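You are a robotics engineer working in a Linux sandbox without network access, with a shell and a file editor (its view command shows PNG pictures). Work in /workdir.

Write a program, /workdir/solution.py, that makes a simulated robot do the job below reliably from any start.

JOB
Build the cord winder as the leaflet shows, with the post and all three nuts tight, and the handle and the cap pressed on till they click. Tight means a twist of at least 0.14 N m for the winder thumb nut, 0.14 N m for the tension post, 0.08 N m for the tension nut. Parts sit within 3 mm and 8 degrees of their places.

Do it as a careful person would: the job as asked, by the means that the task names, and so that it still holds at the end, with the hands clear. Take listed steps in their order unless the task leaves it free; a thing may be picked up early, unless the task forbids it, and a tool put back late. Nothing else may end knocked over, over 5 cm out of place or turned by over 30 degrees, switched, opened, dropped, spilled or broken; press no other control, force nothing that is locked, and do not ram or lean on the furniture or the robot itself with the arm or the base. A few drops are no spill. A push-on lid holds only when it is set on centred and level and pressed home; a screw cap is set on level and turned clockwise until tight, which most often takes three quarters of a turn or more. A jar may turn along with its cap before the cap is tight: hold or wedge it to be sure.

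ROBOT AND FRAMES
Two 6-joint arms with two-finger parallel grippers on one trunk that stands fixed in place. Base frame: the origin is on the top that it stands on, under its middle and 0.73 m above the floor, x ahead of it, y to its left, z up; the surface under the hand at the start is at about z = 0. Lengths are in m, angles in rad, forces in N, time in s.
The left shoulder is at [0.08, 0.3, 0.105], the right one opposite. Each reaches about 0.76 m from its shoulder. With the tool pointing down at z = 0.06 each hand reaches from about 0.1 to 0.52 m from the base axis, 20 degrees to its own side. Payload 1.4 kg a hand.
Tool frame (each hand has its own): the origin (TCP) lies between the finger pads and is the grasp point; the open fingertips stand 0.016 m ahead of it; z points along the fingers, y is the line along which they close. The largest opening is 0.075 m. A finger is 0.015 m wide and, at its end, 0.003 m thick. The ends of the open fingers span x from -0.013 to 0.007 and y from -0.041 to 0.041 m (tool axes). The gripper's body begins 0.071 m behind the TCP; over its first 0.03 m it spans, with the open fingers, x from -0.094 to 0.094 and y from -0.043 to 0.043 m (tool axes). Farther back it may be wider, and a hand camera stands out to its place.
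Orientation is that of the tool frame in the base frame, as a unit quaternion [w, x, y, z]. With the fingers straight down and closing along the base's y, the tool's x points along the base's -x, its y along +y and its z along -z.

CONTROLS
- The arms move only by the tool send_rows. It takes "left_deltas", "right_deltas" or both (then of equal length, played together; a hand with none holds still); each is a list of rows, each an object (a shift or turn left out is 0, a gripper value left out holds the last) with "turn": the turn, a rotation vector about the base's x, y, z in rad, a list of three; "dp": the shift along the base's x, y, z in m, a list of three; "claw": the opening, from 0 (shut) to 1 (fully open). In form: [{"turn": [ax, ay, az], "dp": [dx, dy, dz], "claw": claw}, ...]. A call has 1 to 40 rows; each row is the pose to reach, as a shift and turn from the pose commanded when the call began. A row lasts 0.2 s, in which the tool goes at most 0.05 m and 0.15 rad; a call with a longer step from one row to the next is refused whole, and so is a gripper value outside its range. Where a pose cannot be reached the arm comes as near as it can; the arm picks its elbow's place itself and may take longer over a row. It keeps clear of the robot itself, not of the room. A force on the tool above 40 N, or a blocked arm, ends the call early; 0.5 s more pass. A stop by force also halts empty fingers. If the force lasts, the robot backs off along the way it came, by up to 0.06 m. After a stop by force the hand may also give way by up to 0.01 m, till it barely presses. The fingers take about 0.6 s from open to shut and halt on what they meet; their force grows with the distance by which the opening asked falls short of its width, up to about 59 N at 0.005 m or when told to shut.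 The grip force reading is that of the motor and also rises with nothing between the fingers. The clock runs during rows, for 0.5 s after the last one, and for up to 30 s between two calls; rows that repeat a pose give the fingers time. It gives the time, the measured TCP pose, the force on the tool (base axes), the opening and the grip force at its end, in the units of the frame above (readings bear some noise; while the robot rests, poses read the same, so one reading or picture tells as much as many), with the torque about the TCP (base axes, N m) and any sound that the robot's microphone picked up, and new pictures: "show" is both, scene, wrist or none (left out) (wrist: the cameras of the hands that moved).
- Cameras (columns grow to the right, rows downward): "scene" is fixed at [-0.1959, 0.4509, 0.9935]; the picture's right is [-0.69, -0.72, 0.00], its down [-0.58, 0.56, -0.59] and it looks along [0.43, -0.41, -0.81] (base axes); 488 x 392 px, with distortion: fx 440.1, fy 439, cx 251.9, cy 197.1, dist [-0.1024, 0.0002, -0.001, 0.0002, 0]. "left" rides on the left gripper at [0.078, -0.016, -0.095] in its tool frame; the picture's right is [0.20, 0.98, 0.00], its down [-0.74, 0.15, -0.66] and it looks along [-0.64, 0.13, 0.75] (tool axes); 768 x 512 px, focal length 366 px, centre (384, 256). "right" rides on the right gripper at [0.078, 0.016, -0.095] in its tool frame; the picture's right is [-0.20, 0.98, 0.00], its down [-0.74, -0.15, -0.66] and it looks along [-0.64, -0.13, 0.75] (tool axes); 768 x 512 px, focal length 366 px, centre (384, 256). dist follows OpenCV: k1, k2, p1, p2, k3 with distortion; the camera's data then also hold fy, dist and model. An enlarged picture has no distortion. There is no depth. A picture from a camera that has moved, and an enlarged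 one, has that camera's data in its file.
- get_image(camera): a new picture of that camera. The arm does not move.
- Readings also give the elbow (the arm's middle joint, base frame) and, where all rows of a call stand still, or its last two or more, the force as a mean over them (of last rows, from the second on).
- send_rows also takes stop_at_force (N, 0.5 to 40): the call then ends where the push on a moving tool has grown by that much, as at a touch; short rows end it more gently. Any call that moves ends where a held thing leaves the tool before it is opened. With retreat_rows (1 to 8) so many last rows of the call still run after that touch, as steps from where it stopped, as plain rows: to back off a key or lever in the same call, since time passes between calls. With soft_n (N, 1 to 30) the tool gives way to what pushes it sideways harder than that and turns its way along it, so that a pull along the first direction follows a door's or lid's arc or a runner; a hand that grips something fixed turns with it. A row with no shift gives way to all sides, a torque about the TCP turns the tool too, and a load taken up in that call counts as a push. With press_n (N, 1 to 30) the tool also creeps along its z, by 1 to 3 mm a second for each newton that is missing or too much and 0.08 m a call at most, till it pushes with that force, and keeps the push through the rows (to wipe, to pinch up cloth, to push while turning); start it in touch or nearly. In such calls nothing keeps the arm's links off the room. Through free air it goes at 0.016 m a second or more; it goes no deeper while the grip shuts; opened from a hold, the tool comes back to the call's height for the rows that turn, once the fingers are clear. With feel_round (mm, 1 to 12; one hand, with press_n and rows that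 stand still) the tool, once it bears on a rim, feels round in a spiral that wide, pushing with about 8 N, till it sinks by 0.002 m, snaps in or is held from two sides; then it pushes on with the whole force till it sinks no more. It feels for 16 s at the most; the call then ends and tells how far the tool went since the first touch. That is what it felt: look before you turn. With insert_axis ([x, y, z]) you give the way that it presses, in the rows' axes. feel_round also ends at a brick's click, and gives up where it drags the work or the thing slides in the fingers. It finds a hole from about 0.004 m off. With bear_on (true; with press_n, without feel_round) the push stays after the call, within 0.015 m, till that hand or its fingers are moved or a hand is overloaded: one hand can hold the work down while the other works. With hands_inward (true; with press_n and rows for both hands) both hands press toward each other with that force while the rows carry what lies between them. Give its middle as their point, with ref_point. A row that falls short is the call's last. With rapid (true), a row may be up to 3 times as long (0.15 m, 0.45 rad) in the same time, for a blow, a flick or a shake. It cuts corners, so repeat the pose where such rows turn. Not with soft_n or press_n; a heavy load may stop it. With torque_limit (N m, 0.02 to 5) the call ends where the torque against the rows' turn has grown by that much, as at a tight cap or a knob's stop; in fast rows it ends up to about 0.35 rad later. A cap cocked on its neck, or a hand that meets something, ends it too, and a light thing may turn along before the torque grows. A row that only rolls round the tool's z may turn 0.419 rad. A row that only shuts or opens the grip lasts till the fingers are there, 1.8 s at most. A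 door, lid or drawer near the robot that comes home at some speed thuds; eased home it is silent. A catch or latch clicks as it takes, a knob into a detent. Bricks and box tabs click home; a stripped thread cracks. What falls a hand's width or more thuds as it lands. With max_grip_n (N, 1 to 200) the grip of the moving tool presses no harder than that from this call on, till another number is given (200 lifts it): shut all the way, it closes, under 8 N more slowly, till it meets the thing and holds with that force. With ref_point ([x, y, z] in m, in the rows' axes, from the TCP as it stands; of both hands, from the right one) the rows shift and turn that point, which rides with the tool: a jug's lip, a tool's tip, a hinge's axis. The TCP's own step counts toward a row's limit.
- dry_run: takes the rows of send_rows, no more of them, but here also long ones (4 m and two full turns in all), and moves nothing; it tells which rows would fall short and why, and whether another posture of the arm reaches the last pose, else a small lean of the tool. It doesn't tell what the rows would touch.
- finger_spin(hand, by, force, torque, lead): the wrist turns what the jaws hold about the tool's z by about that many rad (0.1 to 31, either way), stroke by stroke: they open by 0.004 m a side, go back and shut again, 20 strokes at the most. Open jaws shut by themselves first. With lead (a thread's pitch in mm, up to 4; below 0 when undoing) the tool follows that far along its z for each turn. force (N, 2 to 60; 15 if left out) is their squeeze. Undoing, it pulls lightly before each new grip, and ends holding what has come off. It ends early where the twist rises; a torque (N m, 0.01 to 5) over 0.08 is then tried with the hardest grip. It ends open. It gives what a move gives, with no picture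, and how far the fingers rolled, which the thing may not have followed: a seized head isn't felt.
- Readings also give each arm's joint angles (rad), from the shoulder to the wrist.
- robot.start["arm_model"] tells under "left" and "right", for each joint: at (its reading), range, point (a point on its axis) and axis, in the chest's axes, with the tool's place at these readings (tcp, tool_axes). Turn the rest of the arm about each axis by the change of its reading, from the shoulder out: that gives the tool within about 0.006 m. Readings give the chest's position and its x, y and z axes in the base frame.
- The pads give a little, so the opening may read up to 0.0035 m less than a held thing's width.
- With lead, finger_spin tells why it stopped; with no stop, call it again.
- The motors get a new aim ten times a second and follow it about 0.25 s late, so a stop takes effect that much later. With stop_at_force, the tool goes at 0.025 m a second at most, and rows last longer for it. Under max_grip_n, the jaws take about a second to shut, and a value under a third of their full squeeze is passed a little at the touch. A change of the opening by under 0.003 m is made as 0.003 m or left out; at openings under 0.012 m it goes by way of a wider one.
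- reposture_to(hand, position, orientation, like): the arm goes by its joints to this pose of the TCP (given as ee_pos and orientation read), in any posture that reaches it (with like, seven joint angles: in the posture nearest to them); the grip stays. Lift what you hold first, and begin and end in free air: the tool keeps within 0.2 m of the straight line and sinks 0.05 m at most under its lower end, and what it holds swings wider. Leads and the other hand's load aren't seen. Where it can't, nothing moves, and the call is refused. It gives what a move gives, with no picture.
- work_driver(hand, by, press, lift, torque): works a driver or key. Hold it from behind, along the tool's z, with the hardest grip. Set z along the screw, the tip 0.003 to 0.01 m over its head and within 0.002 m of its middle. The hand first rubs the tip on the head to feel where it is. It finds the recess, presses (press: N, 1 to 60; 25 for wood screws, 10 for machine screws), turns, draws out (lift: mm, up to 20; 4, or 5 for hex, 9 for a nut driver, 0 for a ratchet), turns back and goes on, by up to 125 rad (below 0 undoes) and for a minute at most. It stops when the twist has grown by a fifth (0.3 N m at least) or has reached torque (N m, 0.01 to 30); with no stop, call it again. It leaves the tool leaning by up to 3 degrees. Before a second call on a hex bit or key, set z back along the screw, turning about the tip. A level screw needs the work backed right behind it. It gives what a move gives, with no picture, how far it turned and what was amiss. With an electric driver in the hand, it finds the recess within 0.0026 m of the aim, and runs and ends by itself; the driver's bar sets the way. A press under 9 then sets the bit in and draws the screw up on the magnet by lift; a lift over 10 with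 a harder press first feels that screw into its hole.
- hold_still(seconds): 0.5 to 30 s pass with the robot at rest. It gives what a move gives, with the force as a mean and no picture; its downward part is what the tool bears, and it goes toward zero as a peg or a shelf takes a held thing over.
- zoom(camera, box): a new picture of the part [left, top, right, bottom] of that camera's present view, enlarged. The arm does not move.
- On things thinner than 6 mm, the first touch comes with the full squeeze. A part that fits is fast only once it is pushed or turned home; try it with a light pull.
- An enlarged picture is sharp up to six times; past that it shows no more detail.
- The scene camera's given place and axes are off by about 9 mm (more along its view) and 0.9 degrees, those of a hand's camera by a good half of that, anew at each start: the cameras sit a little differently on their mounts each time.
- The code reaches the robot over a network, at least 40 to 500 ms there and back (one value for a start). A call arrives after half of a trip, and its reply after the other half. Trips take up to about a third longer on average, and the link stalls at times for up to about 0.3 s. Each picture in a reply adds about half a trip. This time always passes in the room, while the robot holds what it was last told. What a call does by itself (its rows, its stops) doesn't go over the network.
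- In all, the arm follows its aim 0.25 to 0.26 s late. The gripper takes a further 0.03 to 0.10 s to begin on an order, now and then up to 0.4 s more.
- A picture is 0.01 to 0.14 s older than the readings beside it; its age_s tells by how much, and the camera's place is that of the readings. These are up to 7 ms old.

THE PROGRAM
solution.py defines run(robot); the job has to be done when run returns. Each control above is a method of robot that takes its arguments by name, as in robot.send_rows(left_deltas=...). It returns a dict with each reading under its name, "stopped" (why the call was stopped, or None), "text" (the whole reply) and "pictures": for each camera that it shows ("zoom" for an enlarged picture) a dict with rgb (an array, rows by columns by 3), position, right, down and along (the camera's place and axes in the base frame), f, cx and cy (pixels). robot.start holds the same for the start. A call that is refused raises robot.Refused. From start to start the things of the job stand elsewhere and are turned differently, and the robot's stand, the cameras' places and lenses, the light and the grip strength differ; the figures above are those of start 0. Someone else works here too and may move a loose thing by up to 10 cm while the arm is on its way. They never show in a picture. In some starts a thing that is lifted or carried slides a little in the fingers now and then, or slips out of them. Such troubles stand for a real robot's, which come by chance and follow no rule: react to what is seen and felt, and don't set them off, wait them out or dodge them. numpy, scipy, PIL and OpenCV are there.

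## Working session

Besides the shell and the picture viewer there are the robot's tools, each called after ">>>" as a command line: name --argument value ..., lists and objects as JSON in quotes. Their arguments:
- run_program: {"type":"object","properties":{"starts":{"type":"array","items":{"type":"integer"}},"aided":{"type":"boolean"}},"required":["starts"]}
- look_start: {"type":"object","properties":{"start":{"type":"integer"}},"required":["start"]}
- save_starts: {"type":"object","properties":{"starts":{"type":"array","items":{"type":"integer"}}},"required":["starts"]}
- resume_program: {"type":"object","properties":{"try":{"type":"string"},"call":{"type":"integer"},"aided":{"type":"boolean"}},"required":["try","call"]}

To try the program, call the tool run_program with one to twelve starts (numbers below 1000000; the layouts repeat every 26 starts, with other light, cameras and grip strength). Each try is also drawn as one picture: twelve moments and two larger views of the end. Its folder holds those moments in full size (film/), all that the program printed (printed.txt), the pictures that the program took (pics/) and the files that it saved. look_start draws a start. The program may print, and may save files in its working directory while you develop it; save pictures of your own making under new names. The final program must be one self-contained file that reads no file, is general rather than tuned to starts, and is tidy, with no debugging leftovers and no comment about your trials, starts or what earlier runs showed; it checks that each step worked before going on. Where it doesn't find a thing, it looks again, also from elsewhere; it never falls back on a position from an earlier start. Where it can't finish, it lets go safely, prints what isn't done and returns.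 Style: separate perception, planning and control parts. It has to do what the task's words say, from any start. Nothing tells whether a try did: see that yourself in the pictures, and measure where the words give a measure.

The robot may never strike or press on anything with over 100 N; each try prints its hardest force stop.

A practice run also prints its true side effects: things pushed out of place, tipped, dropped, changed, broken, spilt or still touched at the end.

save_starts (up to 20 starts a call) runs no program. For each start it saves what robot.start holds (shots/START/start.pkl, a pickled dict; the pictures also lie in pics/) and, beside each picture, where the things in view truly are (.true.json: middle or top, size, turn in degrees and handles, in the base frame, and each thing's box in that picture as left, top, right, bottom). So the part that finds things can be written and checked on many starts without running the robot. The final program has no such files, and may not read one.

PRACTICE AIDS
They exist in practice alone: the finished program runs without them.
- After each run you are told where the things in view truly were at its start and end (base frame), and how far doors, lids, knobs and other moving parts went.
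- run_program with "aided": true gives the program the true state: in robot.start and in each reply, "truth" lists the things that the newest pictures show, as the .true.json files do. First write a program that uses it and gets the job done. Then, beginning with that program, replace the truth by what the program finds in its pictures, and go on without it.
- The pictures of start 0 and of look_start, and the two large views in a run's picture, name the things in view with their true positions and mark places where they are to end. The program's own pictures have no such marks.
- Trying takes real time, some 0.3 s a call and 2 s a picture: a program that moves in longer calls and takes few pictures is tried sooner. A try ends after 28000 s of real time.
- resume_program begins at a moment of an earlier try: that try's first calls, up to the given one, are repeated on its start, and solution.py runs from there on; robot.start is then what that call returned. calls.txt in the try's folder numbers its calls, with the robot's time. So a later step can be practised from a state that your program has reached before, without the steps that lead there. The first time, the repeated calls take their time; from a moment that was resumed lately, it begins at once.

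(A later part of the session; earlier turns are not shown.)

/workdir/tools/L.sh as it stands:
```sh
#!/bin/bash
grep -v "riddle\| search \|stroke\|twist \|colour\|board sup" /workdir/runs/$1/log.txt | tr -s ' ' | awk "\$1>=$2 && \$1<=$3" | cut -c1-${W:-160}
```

```bash
cd /workdir && cat src/k_job.py
```

```text
# ======================================================================================
# The job
# ======================================================================================

class Step:
    """One part of the leaflet and its place on the plate, or on the crank wheel where x is None (lengths in mm).

    gates: the heights over its place at which it has to find a way in.
    tooth: the turn in degrees by which to feel for teeth at the last gate.
    keyed: it has to line up with the pinion's flats.
    twist: the torque in N m that makes it tight. snaps: it is pressed on till it clicks.
    end: the height over its place to which the hand leads it before it is fastened or let go."""

    def __init__(self, name, kind, x, z, gates, tooth=0, keyed=False, twist=0.0, snaps=False, flipped=False, end=-3):
        self.name, self.kind, self.on_crank, self.keyed, self.twist, self.snaps = name, kind, x is None, keyed, twist, snaps
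        self.place = pose(np.array([PIN_X if x is None else x, 0, z]) * MM) @ (kind.flip if flipped else np.eye(4))
        self.gates, self.tooth, self.fastens, self.end = np.array(gates) * MM, tooth * DEG, bool(twist or snaps), end * MM


STEPS = [Step("reel pinion", PINION, REEL_X, 16, [80.4, 71.5]),
         Step("idler gear", IDLER, IDLER_X, 16, [26.4, 19.5, 9.4], tooth=4),
         Step("crank wheel", CRANK, CRANK_X, 16, [48, 39.5, 9.4], tooth=3),
         Step("crank handle", HANDLE, None, 38, [24], snaps=True, end=5),
         Step("idler cap", CAP, IDLER_X, 36.8, [6.2], snaps=True),
         Step("thumb nut on the crank wheel", THUMB_NUT, CRANK_X, 55, [9.8], twist=0.14, end=2),
         Step("drive flange", DRIVE_FLANGE, REEL_X, 29.5, [66.9, 56.5], keyed=True, end=7),
         Step("reel core", CORE, REEL_X, 35.3, [61.1, 5.6]),
         Step("top flange", TOP_FLANGE, REEL_X, 73, [23.4, 13, 5.7]),
         Step("thumb nut on the reel", THUMB_NUT, REEL_X, 87, [10.2], twist=0.14, end=2),
         Step("tension post", POST, POST_X, 5.9, [8.4], twist=0.14, end=1),
         Step("lower tension disc", DISC, POST_X, 46.7, [25.6], end=1.5),
         Step("upper tension disc", DISC, POST_X, 51.4, [24.6], flipped=True, end=1.5),
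         Step("tension spring", SPRING, POST_X, 52.4, [23.6], end=1),
         Step("cord guide", GUIDE, SLOT_X, 2, [12]),
         Step("tension nut", TENSION_NUT, POST_X, 66, [11.1], twist=0.08, end=3)]


class Handling:
    """Finds loose parts and gets them into a hand in the right way."""

    def __init__(self, rig, survey):
        self.rig, self.room, self.survey = rig, rig.room, survey
        self.misses, self.efforts, self.failures = [], collections.Counter(), collections.Counter()

    def rooms(self, part):
        return {arm.model: self.rig.room_of(arm).without(part) for arm in self.rig.arms.values()}

    def leeway(self, part):
        """The room that the fingers need beside a part; it grows while attempts to take or slide the part fail."""
        return 1.5 * MM * min(self.failures[part], 3)

    def takings(self, part, awkward=False):
        grasps = grasps_of(part, ground_of(part, self.room.things), awkward)
        found = [taking for arm, room in self.rooms(part).items() for taking in takings_of(arm, room, part, grasps, self.leeway(part))]
        for missed in (hand for hand in self.misses if np.linalg.norm(hand[:3, 3] - part.middle) < part.mesh.size + 15 * MM):
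            for taking in found:
                taking.cost += 4 * np.exp(5 * (np.trace(missed[:3, :3].T @ (part.pose @ taking.grasp.hand)[:3, :3]) - 3))
        return sorted(found, key=lambda taking: taking.cost)

    def take(self, part, taking):
        """Take a part; a way of taking it that fails is avoided afterwards."""
        self.misses.append(part.pose @ taking.grasp.hand)
        self.failures[part] += 1
        hold = Hold.take(self.rig, part, taking)
        self.misses.pop()
        self.failures[part] = self.efforts[part] = 0
        return hold

    def spots(self, part):
        ground = np.argwhere(grown(self.survey.tabletop, -12)) * SEARCH_GRID.pitch + SEARCH_GRID.corner
        return free_spots(self.room.without(part), ground, list(self.rooms(part)), part)

    def find(self, kind, upright=1.0):
        """A loose part of a kind, freshly looked at; one with its z as upright as given is preferred."""
        for _ in range(5):
            if kind in self.survey.missing() and (kind is DISC or not self.survey.loose(kind)):
                self.survey.search([kind], self.survey.last_known.get(kind))
            parts = self.survey.loose(kind)
            if not parts:
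                break
            part = min(parts, key=lambda part: -part.pose[2, 2] * upright)
            self.efforts[part] += 1
            if self.efforts[part] == 5:
                self.survey.question(part)
            elif self.survey.inspect(part):
                return part
        raise Trouble(f"the {kind.name} cannot be found")

    def plan(self, part, goal_for):
        """The first taking on a part's way to a goal, or None, and the layover to which it leads, if any."""
        for awkward in (False, True):
            taking, layover = plan_fetching(self.rooms(part), part, self.takings(part, awkward), goal_for, self.spots(part))
            if taking:
                return taking, layover
        return None, None

    def fetch(self, step, goal_for):
        """Take the step's part so that it can be brought to its goal, first turning it or making room if need be."""
        for _ in range(8):
            part = self.find(step.kind, step.place[2, 2])
            if self.failures[part] > 3 and self.failures.pop(part) and self.shove(part, False):
                continue
            taking, layover = self.plan(part, goal_for)
            DEV.say(' plan %.1f' % DEV.cost, taking and (taking.arm.side, round(taking.grasp.lean / DEG)), 'layover' if layover else '')  #DEV
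            if taking is None:
                self.make_room(part, goal_for)
                continue
            hold = self.take(part, taking)
            if layover is None:
                return hold
            hold.set_down(layover.goal_for(hold.grasp))
        raise Trouble(f"the {step.kind.name} cannot be brought the right way up")

    def make_room(self, part, goal_for):
        """Make a part easier to take, by moving a neighbour aside or by sliding the part itself."""
        neighbours = sorted((other for other in self.survey.loose() if other is not part and other.kind is not DISC),
                            key=lambda other: np.linalg.norm(other.middle - part.middle) - other.mesh.size)[:4]
        if self.clear_for(lambda: self.plan(part, goal_for)[0], neighbours):
            return
        for suffices in (True, False):
            if self.shove(part, suffices) or self.clear_for(functools.partial(self.plan_shove, part, suffices), neighbours):
                return
        if not self.failures.pop(part, 0):
            raise Trouble(f"the {part.kind.name} cannot be taken as it lies")

    def clear_for(self, planner, neighbours):
        """Move one of some parts aside if the planner then finds a plan. Tells whether one was moved."""
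        things = self.room.things
        for group in [[other] for other in neighbours] + [neighbours]:
            self.room.things = [thing for thing in things if thing not in group]
            helps = planner()
            self.room.things = things
            if helps and (any(self.set_aside(other) for other in group) or any(self.shove(other, False) for other in group)):
                return True
        return False

    def set_aside(self, part):
        """Move a part to a roomy place. Tells whether that could be done, or the part has gone by itself."""
        if not self.survey.inspect(part):
            return True
        layover = Layover(part, self.spots(part))
        for awkward in (False, True):
            taking = plan_transfer(self.rooms(part), self.takings(part, awkward), layover.goal_for)[1]
            if taking:
                DEV.say(' aside', part.kind.name, taking.arm.side, round(taking.grasp.lean / DEG))  #DEV
                hold = self.take(part, taking)
                hold.set_down(layover.goal_for(hold.grasp))
                return True
        return False

    def plan_shove(self, part, suffices):
        """The taking behind a part and a way to a handier place, or None; suffices: it can be taken there."""
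        rooms, ground, leeway = self.rooms(part), ground_of(part, self.room.things), self.leeway(part)
        if holders_near(self.room.things, part.kind, part.middle, 7 * MM):
            return None
        grasps, broad = grasps_of(part, ground), part.kind.radius > 25 * MM and abs(part.pose[2, 2]) > 0.8
        for way, on_top in itertools.product(ways_to_ease(self.room.without(part), list(rooms), part), (False, True)[:1 + broad]):
            moved = Thing(part.mesh, shifted(part.pose, way), part.kind)
            if suffices and sum(len(takings_of(arm, room, moved, grasps, leeway)) for arm, room in rooms.items()) < 3:
                continue
            shoves = [shove_along(arm, Room([*room.things, part]), part, ground, way, on_top, leeway) for arm, room in rooms.items()]
            if any(shoves) and self.survey.tabletop[SEARCH_GRID.index(moved.middle)]:
                return min(filter(None, shoves), key=lambda taking: taking.cost), way
        return None

    def shove(self, part, suffices):
        """Slide a part to a handier place. Tells whether there was a way to."""
        plan = self.plan_shove(part, suffices)
        if plan:
            DEV.say(' shove', part.kind.name, plan[0].arm.side, plan[1] * 1e3, 180 - tilt_of(part.pose @ plan[0].grasp.hand) / DEG)  #DEV
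            self.failures[part] += 1
            Hold.shove(self.rig, part, *plan)
            self.failures[part] -= 1
        return plan is not None

    def put_away(self, hold):
        """Leave a held part at a roomy place or where it was taken; if that keeps failing, under the hand."""
        self.failures[hold.part] += 1
        if self.failures[hold.part] > 3:
            hold.lower()
            return
        lying = Thing(hold.part.mesh, hold.kind.flip, hold.kind)
        goal = Layover(lying, self.spots(hold.part), shaky=True).goal_for(hold.grasp)
        hold.set_down(Goal(np.concatenate([goal.poses, hold.origin[None]]), np.r_[goal.costs, 20], goal.lift))


class Job:
    """Builds the winder step by step."""

    def __init__(self, robot):
        self.rig = Rig(robot)
        self.room, self.survey, self.handling = self.rig.room, None, None
        self.placed, self.fastened, self.done = {}, set(), []
        self.key_offsets = itertools.cycle(np.array([0, 30, 10, 40, -10, 20]) * DEG)

    def take_stock(self):
        """Find everything."""
        if self.survey is None:
            self.survey = Survey(self.rig, *self.rig.get_bearings())
            self.handling = Handling(self.rig, self.survey)
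            for board in self.room.of_shape(BOARD):
                self.rig.calibrate(self.rig.nearest(board.middle), BOARD, 4)
        self.survey.search(KIT)
        self.room.put(LOW_THINGS)
        DEV.surveyed(self)  #DEV
        return True

    def persist(self, action, tries):
        """Repeat an action till it tells that it is done, recovering from troubles. Tells whether it came to that."""
        for _ in range(tries):
            try:
                self.recover()
                if action():
                    return True
            except (Trouble, *DEGENERATE) as trouble:
                isinstance(trouble, Trouble) or DEV.say('PRINT CRASH ' + traceback.format_exc())  #DEV
                print("Trying again, as", trouble)
                self.rig.troubled = True
        return False

    def recover(self):
        """After a trouble, get the working hand empty and clear, and each arm's command known."""
        hold, arm = self.rig.hold, self.rig.working
        if hold and hold.part in self.survey.mounted:
            hold.let_go(30 * MM)
        elif hold and hold.is_held():
            hold.arm.withdraw(20 * MM)
            self.handling.put_away(hold)
        elif hold:
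            hold.part.pose, self.rig.hold = hold.pose, None
            self.survey.forget(hold.part)
        if self.rig.troubled and arm:
            arm.relax()
            arm.set_gap(min(arm.gap + 8 * MM * (arm.gap < self.rig.NARROW or arm.squeezing), FULL_OPENING))
            with contextlib.suppress(Trouble):
                arm.withdraw(30 * MM)
        self.rig.troubled = False
        for arm in self.rig.arms.values():
            if arm.adrift:
                self.rig.use(arm)
                self.rig.park(arm)

    def clear_plate(self):
        """Move one loose part off the plate. Tells whether none is left that could be moved."""
        self.survey.track_down()
        plate = Room(self.room.of_shape(PLATE))
        for part in self.survey.loose():
            over = apply(part.pose, part.kind.skin[:, :3]) * [1, 1, 0] + 5 * MM * EZ
            if plate.gaps(over, 0.0, 10 * MM).min() < -4 * MM and self.handling.set_aside(part):
                return False
        return True

    def build(self):
        for step in STEPS:
            DEV.step(self, step)  #DEV
            self.persist(self.clear_plate, 8)
            if not self.persist(functools.partial(self.advance, step), 18):
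                return
            self.done.append(step)
            self.survey.weed_out([step.kind])

    def rest(self):
        if self.rig.working:
            self.rig.park(self.rig.working)
        return True

    def finish(self):
        """Let go, park the arms and tell what is not done."""
        self.persist(self.rest, 7)
        left = [step.name for step in STEPS if step not in self.done]
        print("Not done: " + ", ".join(left) if left else "The cord winder is built.")

    def built_in(self, kind):
        return next(part for part in self.placed.values() if part.kind is kind)

    def seat_of(self, step):
        return (self.built_in(CRANK).pose if step.on_crank else self.rig.calibration.plate) @ step.place

    def goal_of(self, step, grasp):
        """The ways to put a step's part, so held, in place; one to be pressed or screwed is best held from above."""
        kind = step.kind
        turns = np.pi + np.arange(-75, 76, 7.5) * DEG if kind is CRANK else np.array([0, np.pi]) if kind is GUIDE else full_circle(24)
        costs = 3 * np.abs(turns - np.pi) * (kind is CRANK) + 2.0 * (step.fastens and grasp.lean > 10 * DEG)
        seat = self.seat_of(step) @ (kind.flip if kind.reversible and grasp.lean > 90 * DEG else np.eye(4))
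        return Goal(spun(seat, turns), costs if grasp.width > Grasp.THIN else np.inf, step.gates[0] + 10 * MM)

    def mount(self, step, part):
        """Take a part to be on the step's spindle. Gives the part."""
        self.placed[step] = part
        self.survey.mounted.add(part)
        self.fastened.discard(step)
        return part

    def advance(self, step):
        """Bring a step's part one stage on: onto its spindle, down to its seat, or fast. Tells whether it is done."""
        if step not in self.placed and self.survey.lost_near(step.kind, self.seat_of(step)[:3, 3]):
            self.room.things.append(self.mount(step, Thing(step.kind.mesh, self.seat_of(step), step.kind)))
        height = self.check(step) if step in self.placed else None
        if height is not None and height < 2.5 * MM and (step in self.fastened or not step.fastens):
            return True
        hold, seat = self.put_on(step) if height is None else self.retake(step, height)
        for gate in step.gates[1:]:
            if height is None or gate < height + 3 * MM:
                seat = hold.lead_through(seat, gate, step.tooth * (gate == step.gates[-1]))
            if seat is None:
                raise Trouble(f"the {step.name} does not go down")
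        if step.keyed:
            flats = azimuth(self.built_in(PINION).pose[:3, 0]) + next(self.key_offsets)
            hold.line_up(shifted(seat, step.end * EZ), flats, step.kind.period)
            DEV.keyed(hold, flats)  #DEV
        elif height is not None or step.gates[-1] - 7 * MM > step.end:
            hold.glide(shifted(seat, step.end * EZ), 5 * MM)
        left = hold.pose
        if step.fastens and hold.grasp.lean < 12 * DEG:
            if hold.press_home() if step.snaps else Screwing(hold, seat, step.twist).run():
                self.fastened.add(step)
            left = seat
        hold.let_go(max(30 * MM, step.gates[0] - 12 * MM), left)
        return False

    def sight_seat(self, step, arm, view, load=()):
        """The motion that takes a step's seat from where it is thought to be to where a view shows it."""
        shift, before = self.rig.misplacement(view, load), self.seat_of(step)
        if step.on_crank or step.keyed and load:
            wheel = self.built_in(CRANK if step.on_crank else PINION)
            picture = arm.enlarged(view, wheel.middle, wheel.mesh.size + 10 * MM)
            fit = fit_seated(view, picture, wheel.kind, shift @ wheel.pose, [*self.room.without(wheel).things, *load])
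            DEV.say('  wheel', fit.support, fit.visible, difference(view.camera @ fit.pose, shift @ wheel.pose) * DEV.U6)  #DEV
            if fit.support > 0.35:
                seen = view.camera @ fit.pose
                wheel.pose = upright(*wheel.pose[:3, 3], azimuth((inv(shift) @ seen)[:3, 0]))
                if step.on_crank:
                    return shifted(shift, (apply(seen, step.place[:3, 3]) - apply(shift, before[:3, 3])) * [1, 1, 0])
        return shift

    def put_on(self, step):
        """Fetch the step's part and lead it past its first gate. Gives the hold and the seat as the hand finds it."""
        hold = self.handling.fetch(step, functools.partial(self.goal_of, step))
        self.rig.listen()
        for stride in (1, 2, 3, 1.5, 2.5, 3.5) if step.kind is GUIDE else (1, 1, 1, 1):
            goal = self.goal_of(step, hold.grasp)
            turn = inv(self.seat_of(step)) @ hold.carry_over(goal)
            view, planned = hold.look(), self.seat_of(step) @ turn
            seat = self.sight_seat(step, hold.arm, view, [Thing(hold.part.mesh, hold.pose, hold.kind)]) @ planned
            DEV.hover(hold, seat, planned)  #DEV
            if np.linalg.norm(difference(hold.pose, seat)[3:] * [1, 1, 0.4 * bool(step.kind.sides)]) > 8 * DEG:
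                continue
            if step.kind is POST:
                hold.gauge(view, shifted(seat, (PLATE_TOP * MM - step.place[2, 3]) * EZ + 9 * MM * self.rig.calibration.plate[:3, 0]))
            found = hold.lead_through(seat, step.gates[0], stride=stride * MM)
            if found is not None and not (step.kind.tips and hold.has_tipped()):
                self.mount(step, hold.part)
                return hold, found
            hold.arm.withdraw(goal.lift - hold.height_over(seat))
        raise Trouble(f"the {step.name} does not go on")

    def retake(self, step, height):
        """Grip a part that is on its spindle at a height over its seat; a part to be fastened is gripped from above."""
        part = self.placed[step]
        ground = part.kind.bottom(part.pose) - 5 * MM * (part.kind is DISC)
        grasps = [grasp for grasp in grasps_of(part, ground) if grasp.lean < 10 * DEG or not step.fastens]
        takings = [taking for arm, room in self.handling.rooms(part).items() for taking in takings_of(arm, room, part, grasps)]
        if not takings:
            raise Trouble(f"the {step.name} cannot be gripped where it is")
        taking = min(takings, key=lambda taking: taking.cost + 3 * taking.grasp.lean + strains_at([taking.arm], part.middle[None]).item())
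        arm = self.rig.arms[taking.arm.side]
        part.pose = self.sight_seat(step, arm, Hold.hover(self.rig, arm, part, taking)) @ part.pose
        Hold.come_down(arm, part, taking.grasp)
        return Hold.close(self.rig, arm, part, taking.grasp), shifted(part.pose, -height * EZ)

    def check(self, step):
        """How high over its seat a placed part is seen to be; None if it is not there after all."""
        part, avoid, best = self.placed[step], [], None
        rises = np.unique(np.round(np.r_[0, 4 * MM, 8 * MM, step.gates[1:], step.gates[0] - 4 * MM], 3))
        for attempt in range(3):
            arm = self.rig.working
            near = arm and not attempt and np.linalg.norm(arm.hand[:3, 3] - part.middle) < 0.13
            arm, view = (arm, self.rig.look(arm)) if near else self.rig.look_at(part.middle, part.mesh.size, avoid)
            avoid.append(unit(view.camera[:3, 3] - part.middle))
            seat = self.seat_of(step)
            seat = turned(seat, (azimuth(part.pose[:3, 0]) - azimuth(seat[:3, 0])) * EZ)
            shown = self.sight_seat(step, arm, view) @ seat
            picture = arm.enlarged(view, part.middle, part.mesh.size + 12 * MM + 0.5 * rises[-1])
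            others = self.room.without(part).things
            fit = fit_seated(view, picture, step.kind, shown, others, rises)
            seen = Thing(part.mesh, view.camera @ fit.pose, part.kind)
            miss = difference(seen.pose, shown)
            DEV.checked(view, step, fit, miss, shown)  #DEV
            if fit.visible > 0.25 and np.linalg.norm(miss[:2]) < 3.5 * MM and Scan(view).has_colour(seen, others):
                best = max(best or (0,), (fit.support, miss[2], miss[5]))
                if fit.support > 0.4 and miss[2] < 2.5 * MM or fit.support > 0.5 and step.fastens and step not in self.fastened:
                    break
        if best is None or best[0] < 0.3:
            self.survey.forget(self.placed.pop(step))
            return None
        _, height, turn = best
        seat = self.seat_of(step)
        seat = turned(seat, (azimuth(part.pose[:3, 0]) - azimuth(seat[:3, 0]) + turn * (not step.keyed)) * EZ)
        part.pose = shifted(seat, height * (height > 2.5 * MM) * EZ)
        return height


def run(robot):
    job = Job(robot)
    DEV.job = job  #DEV
    if job.persist(job.take_stock, 5):
        job.build()
    job.finish()
```

```bash
cd /workdir && grep -n "STEP\|step" runs/037_start242/log.txt | head; tools/L.sh 037_start242 440 600 | cut -c1-210 | head -150
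```

```text
73: 107 STEP reel pinion t 272 cpu 46
101: 155 STEP idler gear t 360 cpu 51
119: 192 STEP crank wheel t 418 cpu 53
140: 249 STEP crank handle t 499 cpu 55
169: 299 STEP idler cap t 579 cpu 58
191: 342 STEP thumb nut on the crank wheel t 643 cpu 61
222: 447 STEP drive flange t 916 cpu 63
1882:    if not self.persist(functools.partial(self.advance, step), 18):
1888:    hold, seat = self.put_on(step) if height is None else self.retake(step, height)
1891:    hold = self.handling.fetch(step, functools.partial(self.goal_of, step))
 447 check sup 0.50 vis 1.00 [ 0.1 -0.2 -1.2 0.1 0.5 -1.3]
 447 STEP drive flange t 916 cpu 63
 451 inspect drive flange right [ 239.2 -142.2 16.9] 23/z1/0.58/1.00 156/z1/0.60/0.91 24/z-3/0.57/0.88 157/z2/0.55/0.73 157/z2/0.53/0.67 lead 0.00
 454 inspect drive flange right [ 238.7 -142.6 17. ] 156/z2/0.65/1.00 23/z0/0.59/0.99 155/z2/0.58/0.76 156/z3/0.55/0.70 156/z4/0.54/0.69 lead 0.06
 458 inspect drive flange right [ 240.7 -143.3 12.6] 24/z-1/0.61/1.00 24/z-1/0.61/0.99 156/z2/0.48/0.47 152/z-1/0.43/0.29 151/z-1/0.42/0.25 lead 0.18
 458 plan 3.5 ('left', 8) 
 463 refit sup 0.52 [2.2 0. 1.6] doubt 1.7
 466 touch below 1.0 -0.9 [-2.6 -0.4 5.2]
 468 closed gap 26.8 of 28.2 [ 0. -1.3 0. ] [ 0. -0.7 1.3]
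 469 pull out 3.8 [-0.4 0.7 -2.1]
 472 load sup 0.64 [ 0. 0.1 1.1 -0.7 0.7 4.1]
 473 wheel 0.61 0.43 [-0.4 -0.4 1.4 0.6 0.9 38.4]
 473 hover lean 7 gap 26.8 [ 0.21 0.67 0.28 0.05 -0.01 -0.12] true z 110 (est 109.2) tilt 1 yaw -145
 477 gate 66.9 try 0 droop -0.1 [-0.3 0.3 69.4] [-1.7 0.7 59.4] [ 0.3 -0.4 1.3] true z 96 (est 94.9) tilt 1 yaw -140
 482 gate 56.5 try 0 droop 0.0 [-1.3 0.4 59.6] [-1.7 0.3 49.1] [ 0.4 0.6 -0.2] true z 85 (est 84.6) tilt 1 yaw -140
 488 keyed flats 23 flange 23 true z 42 (est 41.5) tilt 1 yaw -102 pinion [26.0]
 493 check sup 0.29 vis 0.81 [-0.1 -1.6 1.8 -0.4 0.4 -0.3]
 496 check sup 0.19 vis 0.83 [ 0.3 -0.3 7.7 -0.2 -0.1 37.2]
 499 check sup 0.26 vis 0.83 [ 0.5 -0.5 2.8 0.8 0. 16.6]
 525 reject thumb nut [294.2 134.1 25.4] tilt 92 sup 0.47 vis 1.00 [0.23 0.31 0.16] rest
 567 reject drive flange [330.2 128.7 38.6] tilt 9 sup 0.66 vis 0.72 [0.78 0.29 0. ] rest
 578 PRINT Trying again, as the drive flange cannot be found
 584 check sup 0.25 vis 0.81 [ 0.1 -0.7 3. 0.9 0.4 28. ]
 587 check sup 0.27 vis 0.81 [ 0.3 -0.1 6. 1. -0.1 20.7]
 590 check sup 0.26 vis 0.84 [-0.1 -0.4 6.5 0.6 0.7 14.3]
 597 reject drive flange [329.1 129.6 31. ] tilt 170 sup 0.71 vis 0.82 [0.84 0.24 0. ] rest
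 597 reject drive flange [330.1 129. 38. ] tilt 11 sup 0.63 vis 0.85 [0.84 0.24 0. ] lean
```

```bash
cd /workdir && cat src/j_skills.py
```

```text
# ======================================================================================
# Control: taking, leaving and fitting parts
# ======================================================================================

class Hold:
    """A part in a hand."""

    def __init__(self, rig, arm, part, grasp):
        self.rig, self.arm, self.part, self.kind, self.grasp = rig, arm, part, part.kind, grasp
        self.origin, rig.hold = part.pose, self
        rig.room.things.remove(part)

    @classmethod
    def take(cls, rig, part, taking):
        """Grip a loose part and lift it; one that is kept in a holder has to come straight out of it first."""
        arm = cls.reach_for(rig, part, taking)
        hold = cls.close(rig, arm, part, taking.grasp)
        kept = bool(holders_near(rig.room.things, part.kind, part.middle, 9 * MM))
        for lift, draw in [(28 * MM, 0.0), (0.0, Taking.DRAW)] if kept else [(Taking.LIFT, Taking.DRAW)]:
            shortfall = arm.withdraw(lift, draw)
            DEV.say('  pull out', shortfall * 1e3, arm.force)  #DEV
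            if shortfall > 13 * MM:
                hold.glide(hold.origin, 8 * MM)
                hold.let_go(Taking.LIFT)
                raise Trouble(f"the {part.kind.name} does not come away")
        return hold

    @classmethod
    def shove(cls, rig, part, taking, way):
        """Slide a loose part along a way with the shut fingers."""
        arm = cls.reach_for(rig, part, taking)
        for share in (0, 1.1) if taking.press else (1.1,):
            arm.glide(shifted(part.pose @ taking.grasp.hand, share * way), 4 * MM, taking.press)
        part.pose = shifted(part.pose, way)
        arm.glide(shifted(arm.hand, 4 * MM * (EZ - unit(way) * (not taking.press))))
        arm.withdraw(Taking.LIFT, Taking.DRAW)

    @classmethod
    def reach_for(cls, rig, part, taking):
        """Go over a loose part, look at it again and come down, feeling for the ground if it is near. Gives the arm."""
        arm, grasp, others = rig.arms[taking.arm.side], taking.grasp, rig.room.without(part).things
        below = room_below(part, grasp, taking.gap, ground_of(part, others))
        view = cls.hover(rig, arm, part, taking)
        rig.sight_marks(view)
        picture = arm.enlarged(view, part.middle, part.mesh.size + 14 * MM)
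        fit = refit_part(view, picture, part, 13 * MM, others, rig.height_doubt(view, part.middle))
        DEV.note('refit', view, part=part, fit=fit)  #DEV
        if fit.support < 0.3:
            raise Trouble(f"the {part.kind.name} is not where it was")
        before, part.pose = part.pose, view.camera @ fit.pose
        if not part.kind.sides:
            grasp.hand = upright(0, 0, 0, azimuth((inv(part.pose) @ before)[:3, 0])) @ grasp.hand
        cls.come_down(arm, part, grasp)
        sunk = arm.touch_down(part.pose @ grasp.hand, Grasp.PAD, below, 9 * MM) if below < 4.5 * MM else None
        DEV.say('  touch below %.1f' % (below * 1e3), sunk and sunk * 1e3, arm.force)  #DEV
        if sunk is not None:
            if sunk < below - 7 * MM:
                raise Trouble(f"the fingers met something over the {part.kind.name}")
            aside = (with_depth_mended(view, part, below - sunk, MM) - part.pose)[:2, 3]
            part.pose = shifted(part.pose, [*aside, below - sunk])
            arm.glide(shifted(part.pose @ grasp.hand, -min(below, 0.7 * MM) * EZ))
        return arm

    @staticmethod
    def hover(rig, arm, part, taking):
        rig.use(arm)
        rig.travel(arm, arm.model.solve(backed_off(part.pose @ taking.grasp.hand, Taking.LIFT, Taking.DRAW)), taking.gap)
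        return rig.look(arm)

    @staticmethod
    def come_down(arm, part, grasp):
        goal = part.pose @ grasp.hand
        arm.glide(backed_off(goal, Taking.LIFT + 2 * MM), 10 * MM)
        arm.trim(Grasp.PAD, apply(goal, Grasp.PAD), 1.5 * MM, 2)
        arm.glide(goal, 7 * MM)
        if (apply(arm.hand, Grasp.PAD) - apply(goal, Grasp.PAD))[2] > 7 * MM:
            raise Trouble(f"the fingers met something over the {part.kind.name}")

    @classmethod
    def close(cls, rig, arm, part, grasp):
        arm.settle(part.pose @ grasp.hand, Grasp.PAD)
        miss = apply(part.pose @ grasp.hand, Grasp.PAD) - apply(arm.hand, Grasp.PAD)  #DEV
        arm.grip(part.kind.squeeze)
        DEV.say('  closed gap %.1f of %.1f' % (arm.gap * 1e3, grasp.width * 1e3), miss * 1e3, arm.force)  #DEV
        if not -4.5 * MM < arm.gap - grasp.width < 2.5 * MM:
            raise Trouble(f"the fingers did not close on the {part.kind.name}")
        return cls(rig, arm, part, grasp.closed(inv(part.pose) @ arm.hand))

    @property
    def pose(self):
        return self.arm.hand @ inv(self.grasp.hand)

    @property
    def foot(self):
        """The middle of the part's lower end, in the hand's frame."""
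        return apply(inv(self.grasp.hand), self.kind.height * EZ * (self.pose[2, 2] < 0))

    def is_held(self):
        return self.arm.gap > max(self.grasp.width - 9 * MM, 0.25 * self.grasp.width)

    def look(self):
        """Find how the part sits between the fingers. Gives the view."""
        if not self.is_held():
            raise Trouble(f"the {self.kind.name} has slipped out")
        view = self.rig.look(self.arm)
        picture = self.arm.enlarged(view, apply(self.pose, self.part.mesh.centre), self.part.mesh.size + 6 * MM)
        fit = fit_load(view, picture, self.kind, self.grasp.hand)
        DEV.say('  load sup %.2f' % fit.support, difference(self.arm.model.mount @ fit.pose, inv(self.grasp.hand)) * DEV.U6)  #DEV
        DEV.note('load', view, part=self.part, fit=fit, hand=self.grasp.hand)  #DEV
        if fit.support > 0.25:
            self.grasp = Grasp(self.kind, inv(self.arm.model.mount @ fit.pose), self.grasp.width)
        return view

    def carry_over(self, goal):
        """Carry the part to the lift above the best pose of a goal. Gives that pose."""
        cost, T = goal.best(self.arm.model, self.rig.room_of(self.arm), self.grasp)
        if cost == np.inf:
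            cost, T = goal.best(self.arm.model, self.rig.room_of(self.arm), self.grasp, -3 * MM)
        if cost == np.inf:
            raise Trouble(f"the {self.kind.name} cannot be left as it is held")
        self.rig.travel(self.arm, self.arm.model.solve(shifted(T, goal.lift * EZ) @ self.grasp.hand), load=self.grasp.load)
        return T

    def glide(self, T, pace=15 * MM):
        self.arm.glide(T @ self.grasp.hand, pace)

    def release(self):
        self.arm.relax()
        self.arm.set_gap(min(self.grasp.width + Grasp.ROOM_TO_LEAVE + MM, FULL_OPENING))

    def let_go(self, lift, T=None):
        """Leave the part, which then is at the pose T if that is known better than the hand tells."""
        self.part.pose = self.pose if T is None else T
        self.release()
        self.rig.hold = None
        self.rig.room.things.append(self.part)
        self.arm.withdraw(lift)

    def set_down(self, goal):
        T = self.carry_over(goal)
        self.look()
        self.glide(shifted(T, 6 * MM * EZ))
        self.arm.touch_down(T @ self.grasp.hand, self.foot, -MM, 7 * MM)
        self.let_go(goal.lift, self.kind.grounded(self.pose, self.kind.bottom(T)))

    def lower(self):
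        """Leave the part on whatever is straight under it."""
        with contextlib.suppress(Trouble):
            self.arm.touch_down(self.arm.hand, self.foot, 0.0, self.kind.bottom(self.pose))
        self.let_go(30 * MM)

    def gauge(self, view, T):
        """Correct how deep the part is thought to sit in the hand, by standing it where its pose is known to be T."""
        self.glide(shifted(T, 7 * MM * EZ), 8 * MM)
        sunk = self.arm.touch_down(T @ self.grasp.hand, self.foot, 0.0, 6 * MM)
        DEV.say('  gauge', sunk and sunk * 1e3)  #DEV
        if sunk is not None and abs(sunk) < 6 * MM:
            sight = apply(self.pose, self.part.mesh.centre) - apply(self.arm.hand, view.arm.mount[:3, 3])
            self.grasp.hand = inv(shifted(self.pose, sight * sunk / min(sight[2], -0.05))) @ self.arm.hand
        self.glide(shifted(T, 4 * MM * EZ))

    def has_tipped(self):
        """Whether a new look shows that the part has turned between the fingers."""
        before = self.grasp.hand[2, :3]
        self.look()
        return angle_between(before, self.grasp.hand[2, :3]) > 9 * DEG

    def height_over(self, T):
        """How high the part's foot is over where it would be in the pose T."""
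        return (apply(self.arm.hand, self.foot) - apply(T @ self.grasp.hand, self.foot))[2]

    def poise(self, T):
        """Bring the part down to a pose in free air, its foot truly over its place. Gives how far the arm droops."""
        droop = 0.0
        if not -1.2 * MM < self.height_over(T) < 3 * MM:
            self.glide(shifted(T, 3 * MM * EZ), 8 * MM)
            droop = np.clip(3 * MM - self.height_over(T), -MM, 6 * MM)
            self.glide(shifted(T, droop * EZ), 3 * MM)
        self.arm.trim(self.foot, apply(T @ self.grasp.hand, self.foot), 0.5 * MM, 4)
        return droop

    def can_be_at(self, T):
        """Whether the hand can hold the part in a pose, with room to spare for the joints."""
        body = self.rig.body(self.arm)
        q = self.arm.model.solve(np.array([shifted(T, rise * EZ) for rise in (0, 6 * MM)]) @ self.grasp.hand)
        return body.reaches(q).all() and body.clearance(q).min() > -MM

    def line_up(self, T, wanted, period):
        """Turn the part at the pose T till it points in a wanted direction, give or take whole periods."""
        least = wrap((wanted - azimuth(T[:3, 0])) * 2 * np.pi / period) * period / (2 * np.pi)
        goal = next((each for each in spun(T, np.array([least, least - np.sign(least) * period])) if self.can_be_at(each)), T)
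        for each in (T, goal):
            self.glide(shifted(each, 4 * MM * EZ), 8 * MM)
        self.poise(goal)

    def lead_through(self, seat, gate, tooth=0.0, stride=MM):
        """Lower the part past a height at which it may catch. Gives the seat as turned or shifted, or None.

        It feels for teeth by turning, else ever further sideways, mostly along the pads, where it is least sure."""
        random, across = np.random.default_rng(round(self.arm.reply["clock"])), unit(self.arm.hand[:3, 1] * [1, 1, 0])
        for attempt in range(10 if tooth else 8):
            aim = turned(seat, tooth * ((attempt + 1) // 2) * (-1) ** attempt * EZ)
            if not tooth:
                aside = random.uniform(0.3, 0.5) * (-1) ** attempt * stride * np.cross(across, EZ) + random.uniform(-0.25, 0.25) * MM * across
                aim = shifted(aim, attempt * aside)
            if attempt and tooth and not self.can_be_at(shifted(aim, gate * EZ)):
                continue
            droop = self.poise(shifted(aim, (gate + 2.5 * MM) * EZ))
            e0 = apply(self.arm.hand, self.foot) - apply(aim @ self.grasp.hand, self.foot)  #DEV
            self.glide(shifted(aim, (gate + min(droop, 2 * MM) - 7 * MM) * EZ), 2.5 * MM)
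            DEV.gate(self, gate, attempt, e0, apply(self.arm.hand, self.foot) - apply(aim @ self.grasp.hand, self.foot), droop)  #DEV
            if self.height_over(aim) < gate - 2.8 * MM:
                return aim
            if self.kind.tips and self.has_tipped():
                break
        return None

    def press_home(self):
        """Press down ever harder till the part clicks. Tells whether it did."""
        arm = self.arm
        arm.grip(200)
        for force in (8, 15, 22, 28, 34, 40, 45):
            if self.rig.clicked() or arm.force[2] > 32:
                break
            arm.exert(self.pose[:3, 3], -force * EZ)
            DEV.say('  press', force, arm.force, self.pose[2, 3] * 1e3, arm.heard)  #DEV
        return self.rig.clicked()


class Screwing:
    """Turns a part that sits on its thread home, stroke by stroke, and tightens it."""

    def __init__(self, hold, seat, twist):
        self.hold, self.arm, self.axis, self.twist = hold, hold.arm, seat[:3, 3], twist
        self.body = hold.rig.body(hold.arm, hold.grasp.width + Grasp.ROOM_TO_LEAVE + MM)
        self.squeeze = 80 * twist + 4

    def arc_of(self, hand):
        return arc_nearest(screwing_arcs(self.body, hand, self.axis, MM))

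    def run(self):
        """Tells whether the part has become tight."""
        arm, kind = self.arm, self.hold.kind
        self.start_thread()
        hand = turned(arm.hand, swing_between(arm.hand[:3, 2], -EZ))
        hand[:3, 3] = self.axis + (kind.waists[0, 1] + 2 * MM + FINGER_TIP[0, 2]) * EZ
        arc = self.arc_of(hand)
        if arc is None:
            raise Trouble(f"there is no room to turn the {kind.name}")
        self.hold.release()
        at, turned_by = np.clip(0, *arc), 0.0
        arm.glide(turned(hand, at * EZ))
        DEV.say('  arc', np.array(arc) / DEG)  #DEV
        while turned_by < 16 * 2 * np.pi:
            arm.circle(hand, self.axis, at, arc[1])
            arm.grip(self.squeeze)
            if not self.hold.is_held():
                raise Trouble(f"the {kind.name} is not on its thread")
            stiff = self.stroke(hand, arc[1], arc[0])
            turned_by += arc[1] - arc[0]
            self.hold.release()
            at = self.angle_of(hand, arc[0])
            if stiff or turned_by > 7 * 2 * np.pi:
                start = min(arc[0] + 100 * DEG, arc[1])
                arm.circle(hand, self.axis, at, start)
                if self.tighten(hand, start, arc[0]):
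                    return True
                self.hold.release()
                at = self.angle_of(hand, start)
        return False

    def angle_of(self, hand, near):
        """By how much the hand is turned from a pose."""
        return near + wrap(azimuth(self.arm.hand[:3, 0]) - azimuth(hand[:3, 0]) - near)

    def start_thread(self):
        """Press lightly while turning the part back and then forward, without letting go of it."""
        hand = shifted(self.arm.hand, (self.axis - self.hold.pose[:3, 3]) * [1, 1, 0])
        arc = self.arc_of(hand)
        if arc and arc[0] <= 0 <= arc[1]:
            self.arm.grip(self.squeeze)
            self.stroke(hand, 0, arc[1], 2.5)
            self.stroke(hand, arc[1], arc[0], 2.5)

    def stroke(self, hand, start, end, force=1.5):
        """Turn with a light grip, in which a seated part slips. Tells whether the part resisted."""
        try:
            self.arm.circle(hand, self.axis, start, end, force)
        except Trouble:
            DEV.say('  stroke stopped', self.arm.reply['stopped'])  #DEV
            if np.linalg.norm(self.arm.force) > 20:
                raise
            return True
        DEV.stroke(self, hand, end)  #DEV
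        return self.arm.twist > 0.07 + 0.35 * self.twist

    def tighten(self, hand, start, end):
        """Turn by small steps with the hardest grip. Tells whether the twist rose well over what counts as tight."""
        arm, enough, twists = self.arm, 0.11 + 1.8 * self.twist, [0.0]
        arm.grip(200)
        for angle in np.arange(start - 4 * DEG, end, -4 * DEG):
            arm.follow(arm.model.solve(turned(hand, angle * EZ)[None]))
            twists.append(arm.twist)
            DEV.twisted(self, hand, angle)  #DEV
            if twists[-1] > enough or len(twists) > 8 and max(twists) < 0.14:
                break
        return max(twists) > 0.85 * enough
```

```bash
cd /workdir && sed -n 95,345p src/f_finding.py
```

```text
    if fit is None or fit.support < 0.5 or fit.visible < 0.15:
        return False
    calibration.add(view, fit, mark)
    return True


def find_board(views):
    """The board's pose, or None."""
    best, most = None, 0.0
    for score, place in outline_search(views, box_sides(92.3, 112.7), [0, 1, 1], BOARD_TOP * MM, np.arange(0, 180, 4) * DEG, 3):
        for view in sorted(views, key=lambda view: np.linalg.norm(view.pixels(place[:3, 3]) - view.picture.centre))[:3]:
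            spread = in_axes(view.camera[:3, :3].T, spread_of([10 * MM, 10 * MM, 3 * MM], [0.5 * DEG, 0.5 * DEG, 4 * DEG]))
            fits = [fit_in_view(view, BOARD, place @ upright(0, 0, 0, turn), spread, (12, 8, 5, 3, 2, 2), count=600)
                    for turn in (0, np.pi)]
            fit = max(fits, key=lambda fit: fit.support)
            if score > 0.15 and fit.support > 0.4 and fit.visible > 0.6 and fit.support * fit.visible > most:
                best, most = view.camera @ fit.pose, fit.support * fit.visible
    return None if best is None else upright(*best[:2, 3], 0, azimuth(best[:3, 0]))


def find_leaflet(views):
    """The pose of the leaflet's stand, from its white face against the table, or None."""
    rim = np.array([(x, 0, 0, 1) for x in np.linspace(-195, 195, 14)]
                   + [(side * 211, y, -side, 0) for side in (1, -1) for y in np.linspace(20, 160, 5)])
    images = [(view, view.picture.tones() @ np.float32([1, 0, -2]), view.hand_mask(view.picture, 8)) for view in views]

    def scores(places, offset):
        poses = hinged(twist(EZ), places[:, 2])
        poses[:, :2, 3] = places[:, :2]
        pairs = np.vstack([np.c_[rim[:, :2] + sign * offset * rim[:, 2:], np.zeros(len(rim))] for sign in (1, -1)]) * MM
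        points = apply_each(poses @ LEAFLET_FACE, pairs).astype(np.float32)
        total, count = 0.0, 1e-3
        for view, whiteness, hand in images:
            pixels = view.pixels(points)
            u, v = np.clip(pixels, 0, view.picture.bounds[1]).astype(int).transpose(2, 0, 1)
            seen = np.logical_and(*np.split(view.picture.contains(pixels) & ~hand[v, u], 2, axis=1))
            total = total + seen * np.tanh(np.subtract(*np.split(whiteness[v, u], 2, axis=1)) / 0.4)
            count = count + seen
        return (total / np.maximum(count, 1)).mean(1)

    found = []
    for yaw in np.arange(-155, -24, 5) * DEG:
        places = lattice(np.arange(0.3, 0.8, 0.02), np.arange(-0.5, 0.5, 0.02), [yaw])
        merit = scores(places, 20)
        found.append((merit.max(), places[merit.argmax()]))
    refined = []
    for _, place in sorted(found, key=lambda item: -item[0])[:4]:
        for offset in (12, 6, 4):
            steps = np.linspace(-1.5, 1.5, 7) * offset
            places = place + lattice(steps * MM, steps * MM, steps * 0.25 * DEG)
            merit = scores(places, offset)
            place = places[merit.argmax()]
        refined.append((merit.max(), place))
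    merit, (x, y, yaw) = max(refined, key=lambda item: item[0])
    return upright(x, y, 0, yaw) if merit > 0.4 else None


def turn_to_arm(picture, T, others):
    """The turn by whole teeth that lays the arm of a crank wheel, in the pose T, on the one in the picture."""
    window = picture.around(CRANK.mesh, apply(T, ARM_TOP * MM * EZ), 25 * MM, 0.6 * MM)

    def evidence(turn):
        edges = Edges(window, CRANK_ARM, T @ turn, others, 150)
        if len(edges) < 8:
            return 0.0
        offsets, sureness, _ = edges.search(T @ turn, 3)
        return (np.mean(sureness * (np.abs(offsets) < 2)) - 0.2) * edges.length

    return max(hinged(twist(EZ), full_circle(CRANK_TEETH)), key=evidence)


def fit_closely(picture, mesh, T, prior, spread, others):
    """Fit a part whose pose T is right within about two millimetres; all is in the camera's axes."""
    for pitch, reaches in zip(mesh.pitches[1:], [(6, 4, 3), (5, 3.5, 2.5, 2.5)]):
        window = picture.around(mesh, apply(T, mesh.centre), 10 * pitch, pitch)
        fit = fit_edges(window, mesh, T, prior, spread, others, reaches, 300)
        T = fit.pose
        if mesh is CRANK.mesh and pitch > mesh.pitches[-1]:
            T, prior = np.array([T, prior]) @ turn_to_arm(picture, T, others)
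    return fit


def turns_to_try(kind, T):
    """The turns about the vertical that give a part in the pose T a new look."""
    if abs(T[2, 2]) > 0.98:
        steps = {0: 1, 18: 4, 60: 8, 180: 16, 360: 56}[round(kind.period / DEG)]
        return np.arange(steps) * kind.period / steps
    steps = 2 * int(np.clip(kind.height / MM / 1.8, 18 if kind.mesh.wire else 8, 40))
    return full_circle(steps)[:steps // 2 if kind.reversible else steps]


def level_under(things, point):
    """The height of the plate or the board at a point, or else of the table."""
    for mesh, top in ((PLATE, PLATE_TOP), (BOARD, BOARD_TOP)):
        for thing in things:
            if thing.mesh is mesh and mesh.distance(apply(inv(thing.pose), [[*point[:2], 5 * MM]]))[0] < 0:
                return top * MM
    return 0.0


def ground_of(part, things):
    """The height of what a part lies on; under a disc on its peg that is the board."""
    bottom = part.kind.bottom(part.pose)
    return max(min(level_under(things, part.middle), bottom), bottom - 10 * MM, 0.0)


def holders_near(things, kind, point, radius):
    """The poses in which the board's holders near a point keep a part of a kind."""
    poses = [thing.pose @ T for thing in things if thing.mesh is BOARD for held, T in HOLDERS if held is kind]
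    return [T for T in poses if np.linalg.norm((T[:3, 3] - point)[:2]) < radius]


def along_sight(view, T, point, rise):
    """T moved along the line of sight through a point till it lies higher by rise."""
    sight = point - view.camera[:3, 3]
    return shifted(T, sight * rise / min(sight[2], -0.02))


def resting_guesses(view, kind, point, things):
    """For each way to rest, the poses that a part could have with its middle on the line of sight through a point."""
    for rest in kind.rests:
        T = shifted(rest, point - apply(rest, kind.mesh.centre))
        raised = along_sight(view, T, point, BOARD_TOP * MM - kind.bottom(T))
        T = along_sight(view, T, point, level_under(things, apply(raised, kind.mesh.centre)) - kind.bottom(T))
        yield hinged(twist(EZ, apply(T, kind.mesh.centre)), turns_to_try(kind, T)) @ T
    for T in holders_near(things, kind, point, 20 * MM):
        yield [T]


def leaning_guesses(view, kind, point, things):
    """The same for a part that is propped up by something else."""
    for tilt in np.array([16, 32, 48, 70, 110, 132, 148, 164][:4 if kind.reversible else 8]) * DEG:
        T = pose(rotation=rot(tilt * EX))
        T = shifted(T, point - apply(T, kind.mesh.centre))
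        T = along_sight(view, T, point, level_under(things, point) - kind.bottom(T))
        yield hinged(twist(EZ, apply(T, kind.mesh.centre)), full_circle(int(8 + 16 * np.sin(tilt)))) @ T


def at_rest(view, kind, T, things):
    """The resting pose that is next to T as the view sees it, or None."""
    down, middle = -T[2, :3], apply(T, kind.mesh.centre)
    holders = [H for H in holders_near(things, kind, middle, 7 * MM) if H[:3, 2] @ T[:3, 2] > 0.9]
    rest = holders[0] if holders else min(kind.rests, key=lambda rest: kind.apart(down, -rest[2, :3]))
    if kind.apart(down, -rest[2, :3]) > 10 * DEG:
        return None
    face = -rest[2, :3]
    if not kind.sides:
        face = np.r_[unit(down[:2]) * np.linalg.norm(face[:2]), abs(face[2]) * np.sign(down[2]) if kind.reversible else face[2]]
    T = turned(T, swing_between(T[:3, :3] @ face, -EZ), middle)
    raised = along_sight(view, T, middle, BOARD_TOP * MM - kind.bottom(T))
    levels = [kind.bottom(rest)] if holders else [level_under(things, p) for p in (apply(raised, kind.mesh.centre), middle)]
    level = min(levels, key=lambda level: abs(level - kind.bottom(T)))
    return along_sight(view, T, middle, level - kind.bottom(T))


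def sunk(kind, T, things):
    """How deep a part would be in the table, the plate or the board."""
    skin = apply(T, kind.skin[:, :3])
    fixtures = [thing for thing in things if thing.mesh in (PLATE, BOARD)]
    return -min([kind.bottom(T)] + [thing.mesh.distance(apply(inv(thing.pose), skin)).min() for thing in fixtures])


def bore_contrast(picture, kind, T):
    """How uneven the end that faces the camera looks, and how squarely it faces it."""
    facing = -T[:3, 2] @ unit(T[:3, 3])
    spots = np.vstack([ring(radius, (facing > 0) * kind.height / MM, 16) for radius in (1, 2.2, 3.4, 5, 6)]) * MM
    lightness = np.log(sample(cv2.GaussianBlur(picture.rgb, (0, 0), 2), picture.project(apply(T, spots))).sum(-1) + 15.0)
    plane = np.c_[spots[:, :2], np.ones(len(spots))]
    return np.std(lightness - plane @ np.linalg.lstsq(plane, lightness, rcond=None)[0]), facing


def fit_part(view, picture, kind, T, things):
    """Fit a part near a pose in the world, resting on level ground unless the picture says otherwise."""
    back, R = inv(view.camera), view.camera[:3, :3].T
    others = hiding(view, things, apply(T, kind.mesh.centre), kind.mesh.size)
    fit = fit_closely(picture, kind.mesh, back @ T, back @ T, spread_of(8 * MM, 12 * DEG), others)
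    fit.evidence -= 0.15 * abs(fit.evidence)
    found = view.camera @ fit.pose
    rest, depth = at_rest(view, kind, found, things), sunk(kind, found, things)
    sunken = depth > 2 * MM
    if rest is None and not sunken:
        return fit
    leeway = 12 * DEG if rest is None else 0.6 * DEG
    rest = along_sight(view, found, apply(found, kind.mesh.centre), depth) if rest is None else rest
    spread = in_axes(R, spread_of([5 * MM, 5 * MM, 0.5 * MM], [leeway, leeway, 10 * DEG]))
    level = fit_closely(picture, kind.mesh, back @ rest, back @ rest, spread, others)
    level.evidence -= abs(level.evidence) * np.clip((abs(kind.bottom(view.camera @ level.pose) - kind.bottom(rest)) - 2 * MM) / (6 * MM), 0, 1)
    return level if sunken or level.evidence > fit.evidence else fit


def search_part(view, picture, kind, point, radius, things, guesses=resting_guesses):
    """The fits of a part within a radius of a point, the best first."""
    back, mesh = inv(view.camera), kind.mesh
    window = picture.around(mesh, apply(back, point), radius, mesh.pitches[0])
    others = hiding(view, things, point, mesh.size)
    pixels = int(radius * window.f / apply(back, point)[2])
    found = []
    for group in guesses(view, kind, point, things):
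        slid = sorted((slide_search(window, mesh, back @ T, pixels, others) for T in group), key=lambda item: -item[0])
        rivals = [item for item in slid if item[1][:3, 2] @ slid[0][1][:3, 2] < 0]
        found += slid[:1 + (len(slid) > 8)] + rivals[:1]
    found.sort(key=lambda item: -item[0])
    fits = [fit_part(view, picture, kind, view.camera @ T, things) for score, T in found[:6] if score >= 0.6 * found[0][0]]
    for fit in fits if kind.blind else ():
        contrast, facing = bore_contrast(picture, kind, fit.pose)
        if abs(facing) > 0.2 and (contrast > 0.06) != (facing < 0):
            fit.evidence -= 0.6 * abs(fit.evidence)
    return sorted(fits, key=lambda fit: -fit.evidence)


def refit_part(view, picture, part, radius, things, doubt):
    """Fit a part that should be within a radius of where it was, turned much as it was, and as high within a doubt."""
    back, mesh, R = inv(view.camera), part.mesh, view.camera[:3, :3].T
    window = picture.around(mesh, apply(back, part.middle), radius, mesh.pitches[0])
    pixels, others = int(radius * window.f / apply(back, part.middle)[2]), hiding(view, things, part.middle, mesh.size)
    fits, sight = [], unit(part.middle - view.camera[:3, 3])
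    steepness = min(abs(sight[2]) / 0.6, 1)
    for rise in (0, -2 * doubt * steepness, 2 * doubt * steepness):
        T = along_sight(view, part.pose, part.middle, rise)
        slid = slide_search(window, mesh, back @ T, pixels, others)[1]
        T = turned(slid, swing_between(slid[:3, 2], R @ T[:3, 2]), apply(slid, mesh.centre))
        fits.append(fit_closely(picture, mesh, T, T, in_axes(R, spread_of(6 * MM, [1.5 * DEG, 1.5 * DEG, 8 * DEG])), others))
    fit = max(fits, key=lambda fit: fit.support)
    seen = Thing(mesh, view.camera @ fit.pose, part.kind)
    DEV.say('  refit sup %.2f' % fit.support, (seen.middle - part.middle) * 1e3, 'doubt %.1f' % (doubt * 1e3))  #DEV
    fit.pose = back @ with_depth_mended(view, seen, (part.middle - seen.middle)[2], doubt)
    return fit


def with_depth_mended(view, part, rise, doubt):
    """A pose, moved along the line of sight by the share of a rise (known within a doubt) that the view leaves open."""
    drop = (view.camera[:3, 3] - part.middle)[2]
    error = drop * 0.2 * MM / max(part.kind.waists[:, 0].max(), 0.5 * part.mesh.size)
    return along_sight(view, part.pose, part.middle, rise * error ** 2 / (error ** 2 + doubt ** 2))


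def fit_seated(view, picture, kind, seat, things, rises=(0,), turns=None):
    """Fit a part that should be on the axis of its seat, about one of the rises over it, and turned in any way."""
    back = inv(view.camera)
    others = hiding(view, things, apply(seat, kind.mesh.centre), kind.mesh.size)
    spread = in_axes(back[:3, :3], spread_of([1.0 * MM, 1.0 * MM, 4 * MM], [1.5 * DEG, 1.5 * DEG, 6 * DEG]))
    if turns is None:
        turns = np.array([0, -6, 6, -12, 12]) * DEG if kind.sides else turns_to_try(kind, seat)
    guesses = [back @ shifted(T, rise * EZ) for T in spun(seat, turns) for rise in rises]
    window = picture.around(kind.mesh, apply(back @ seat, kind.mesh.centre), 8 * MM + max(rises), kind.mesh.pitches[0])
    slid = sorted(((*slide_search(window, kind.mesh, T, 4, others), T) for T in guesses), key=lambda item: -item[0])
    fits = [fit_closely(picture, kind.mesh, T, pose(prior[:3, 3], T[:3, :3]), spread, others) for _, T, prior in slid[:3]]
    return max(fits, key=lambda fit: fit.support * min(fit.visible / 0.4, 1))


def fit_load(view, picture, kind, hand):
```

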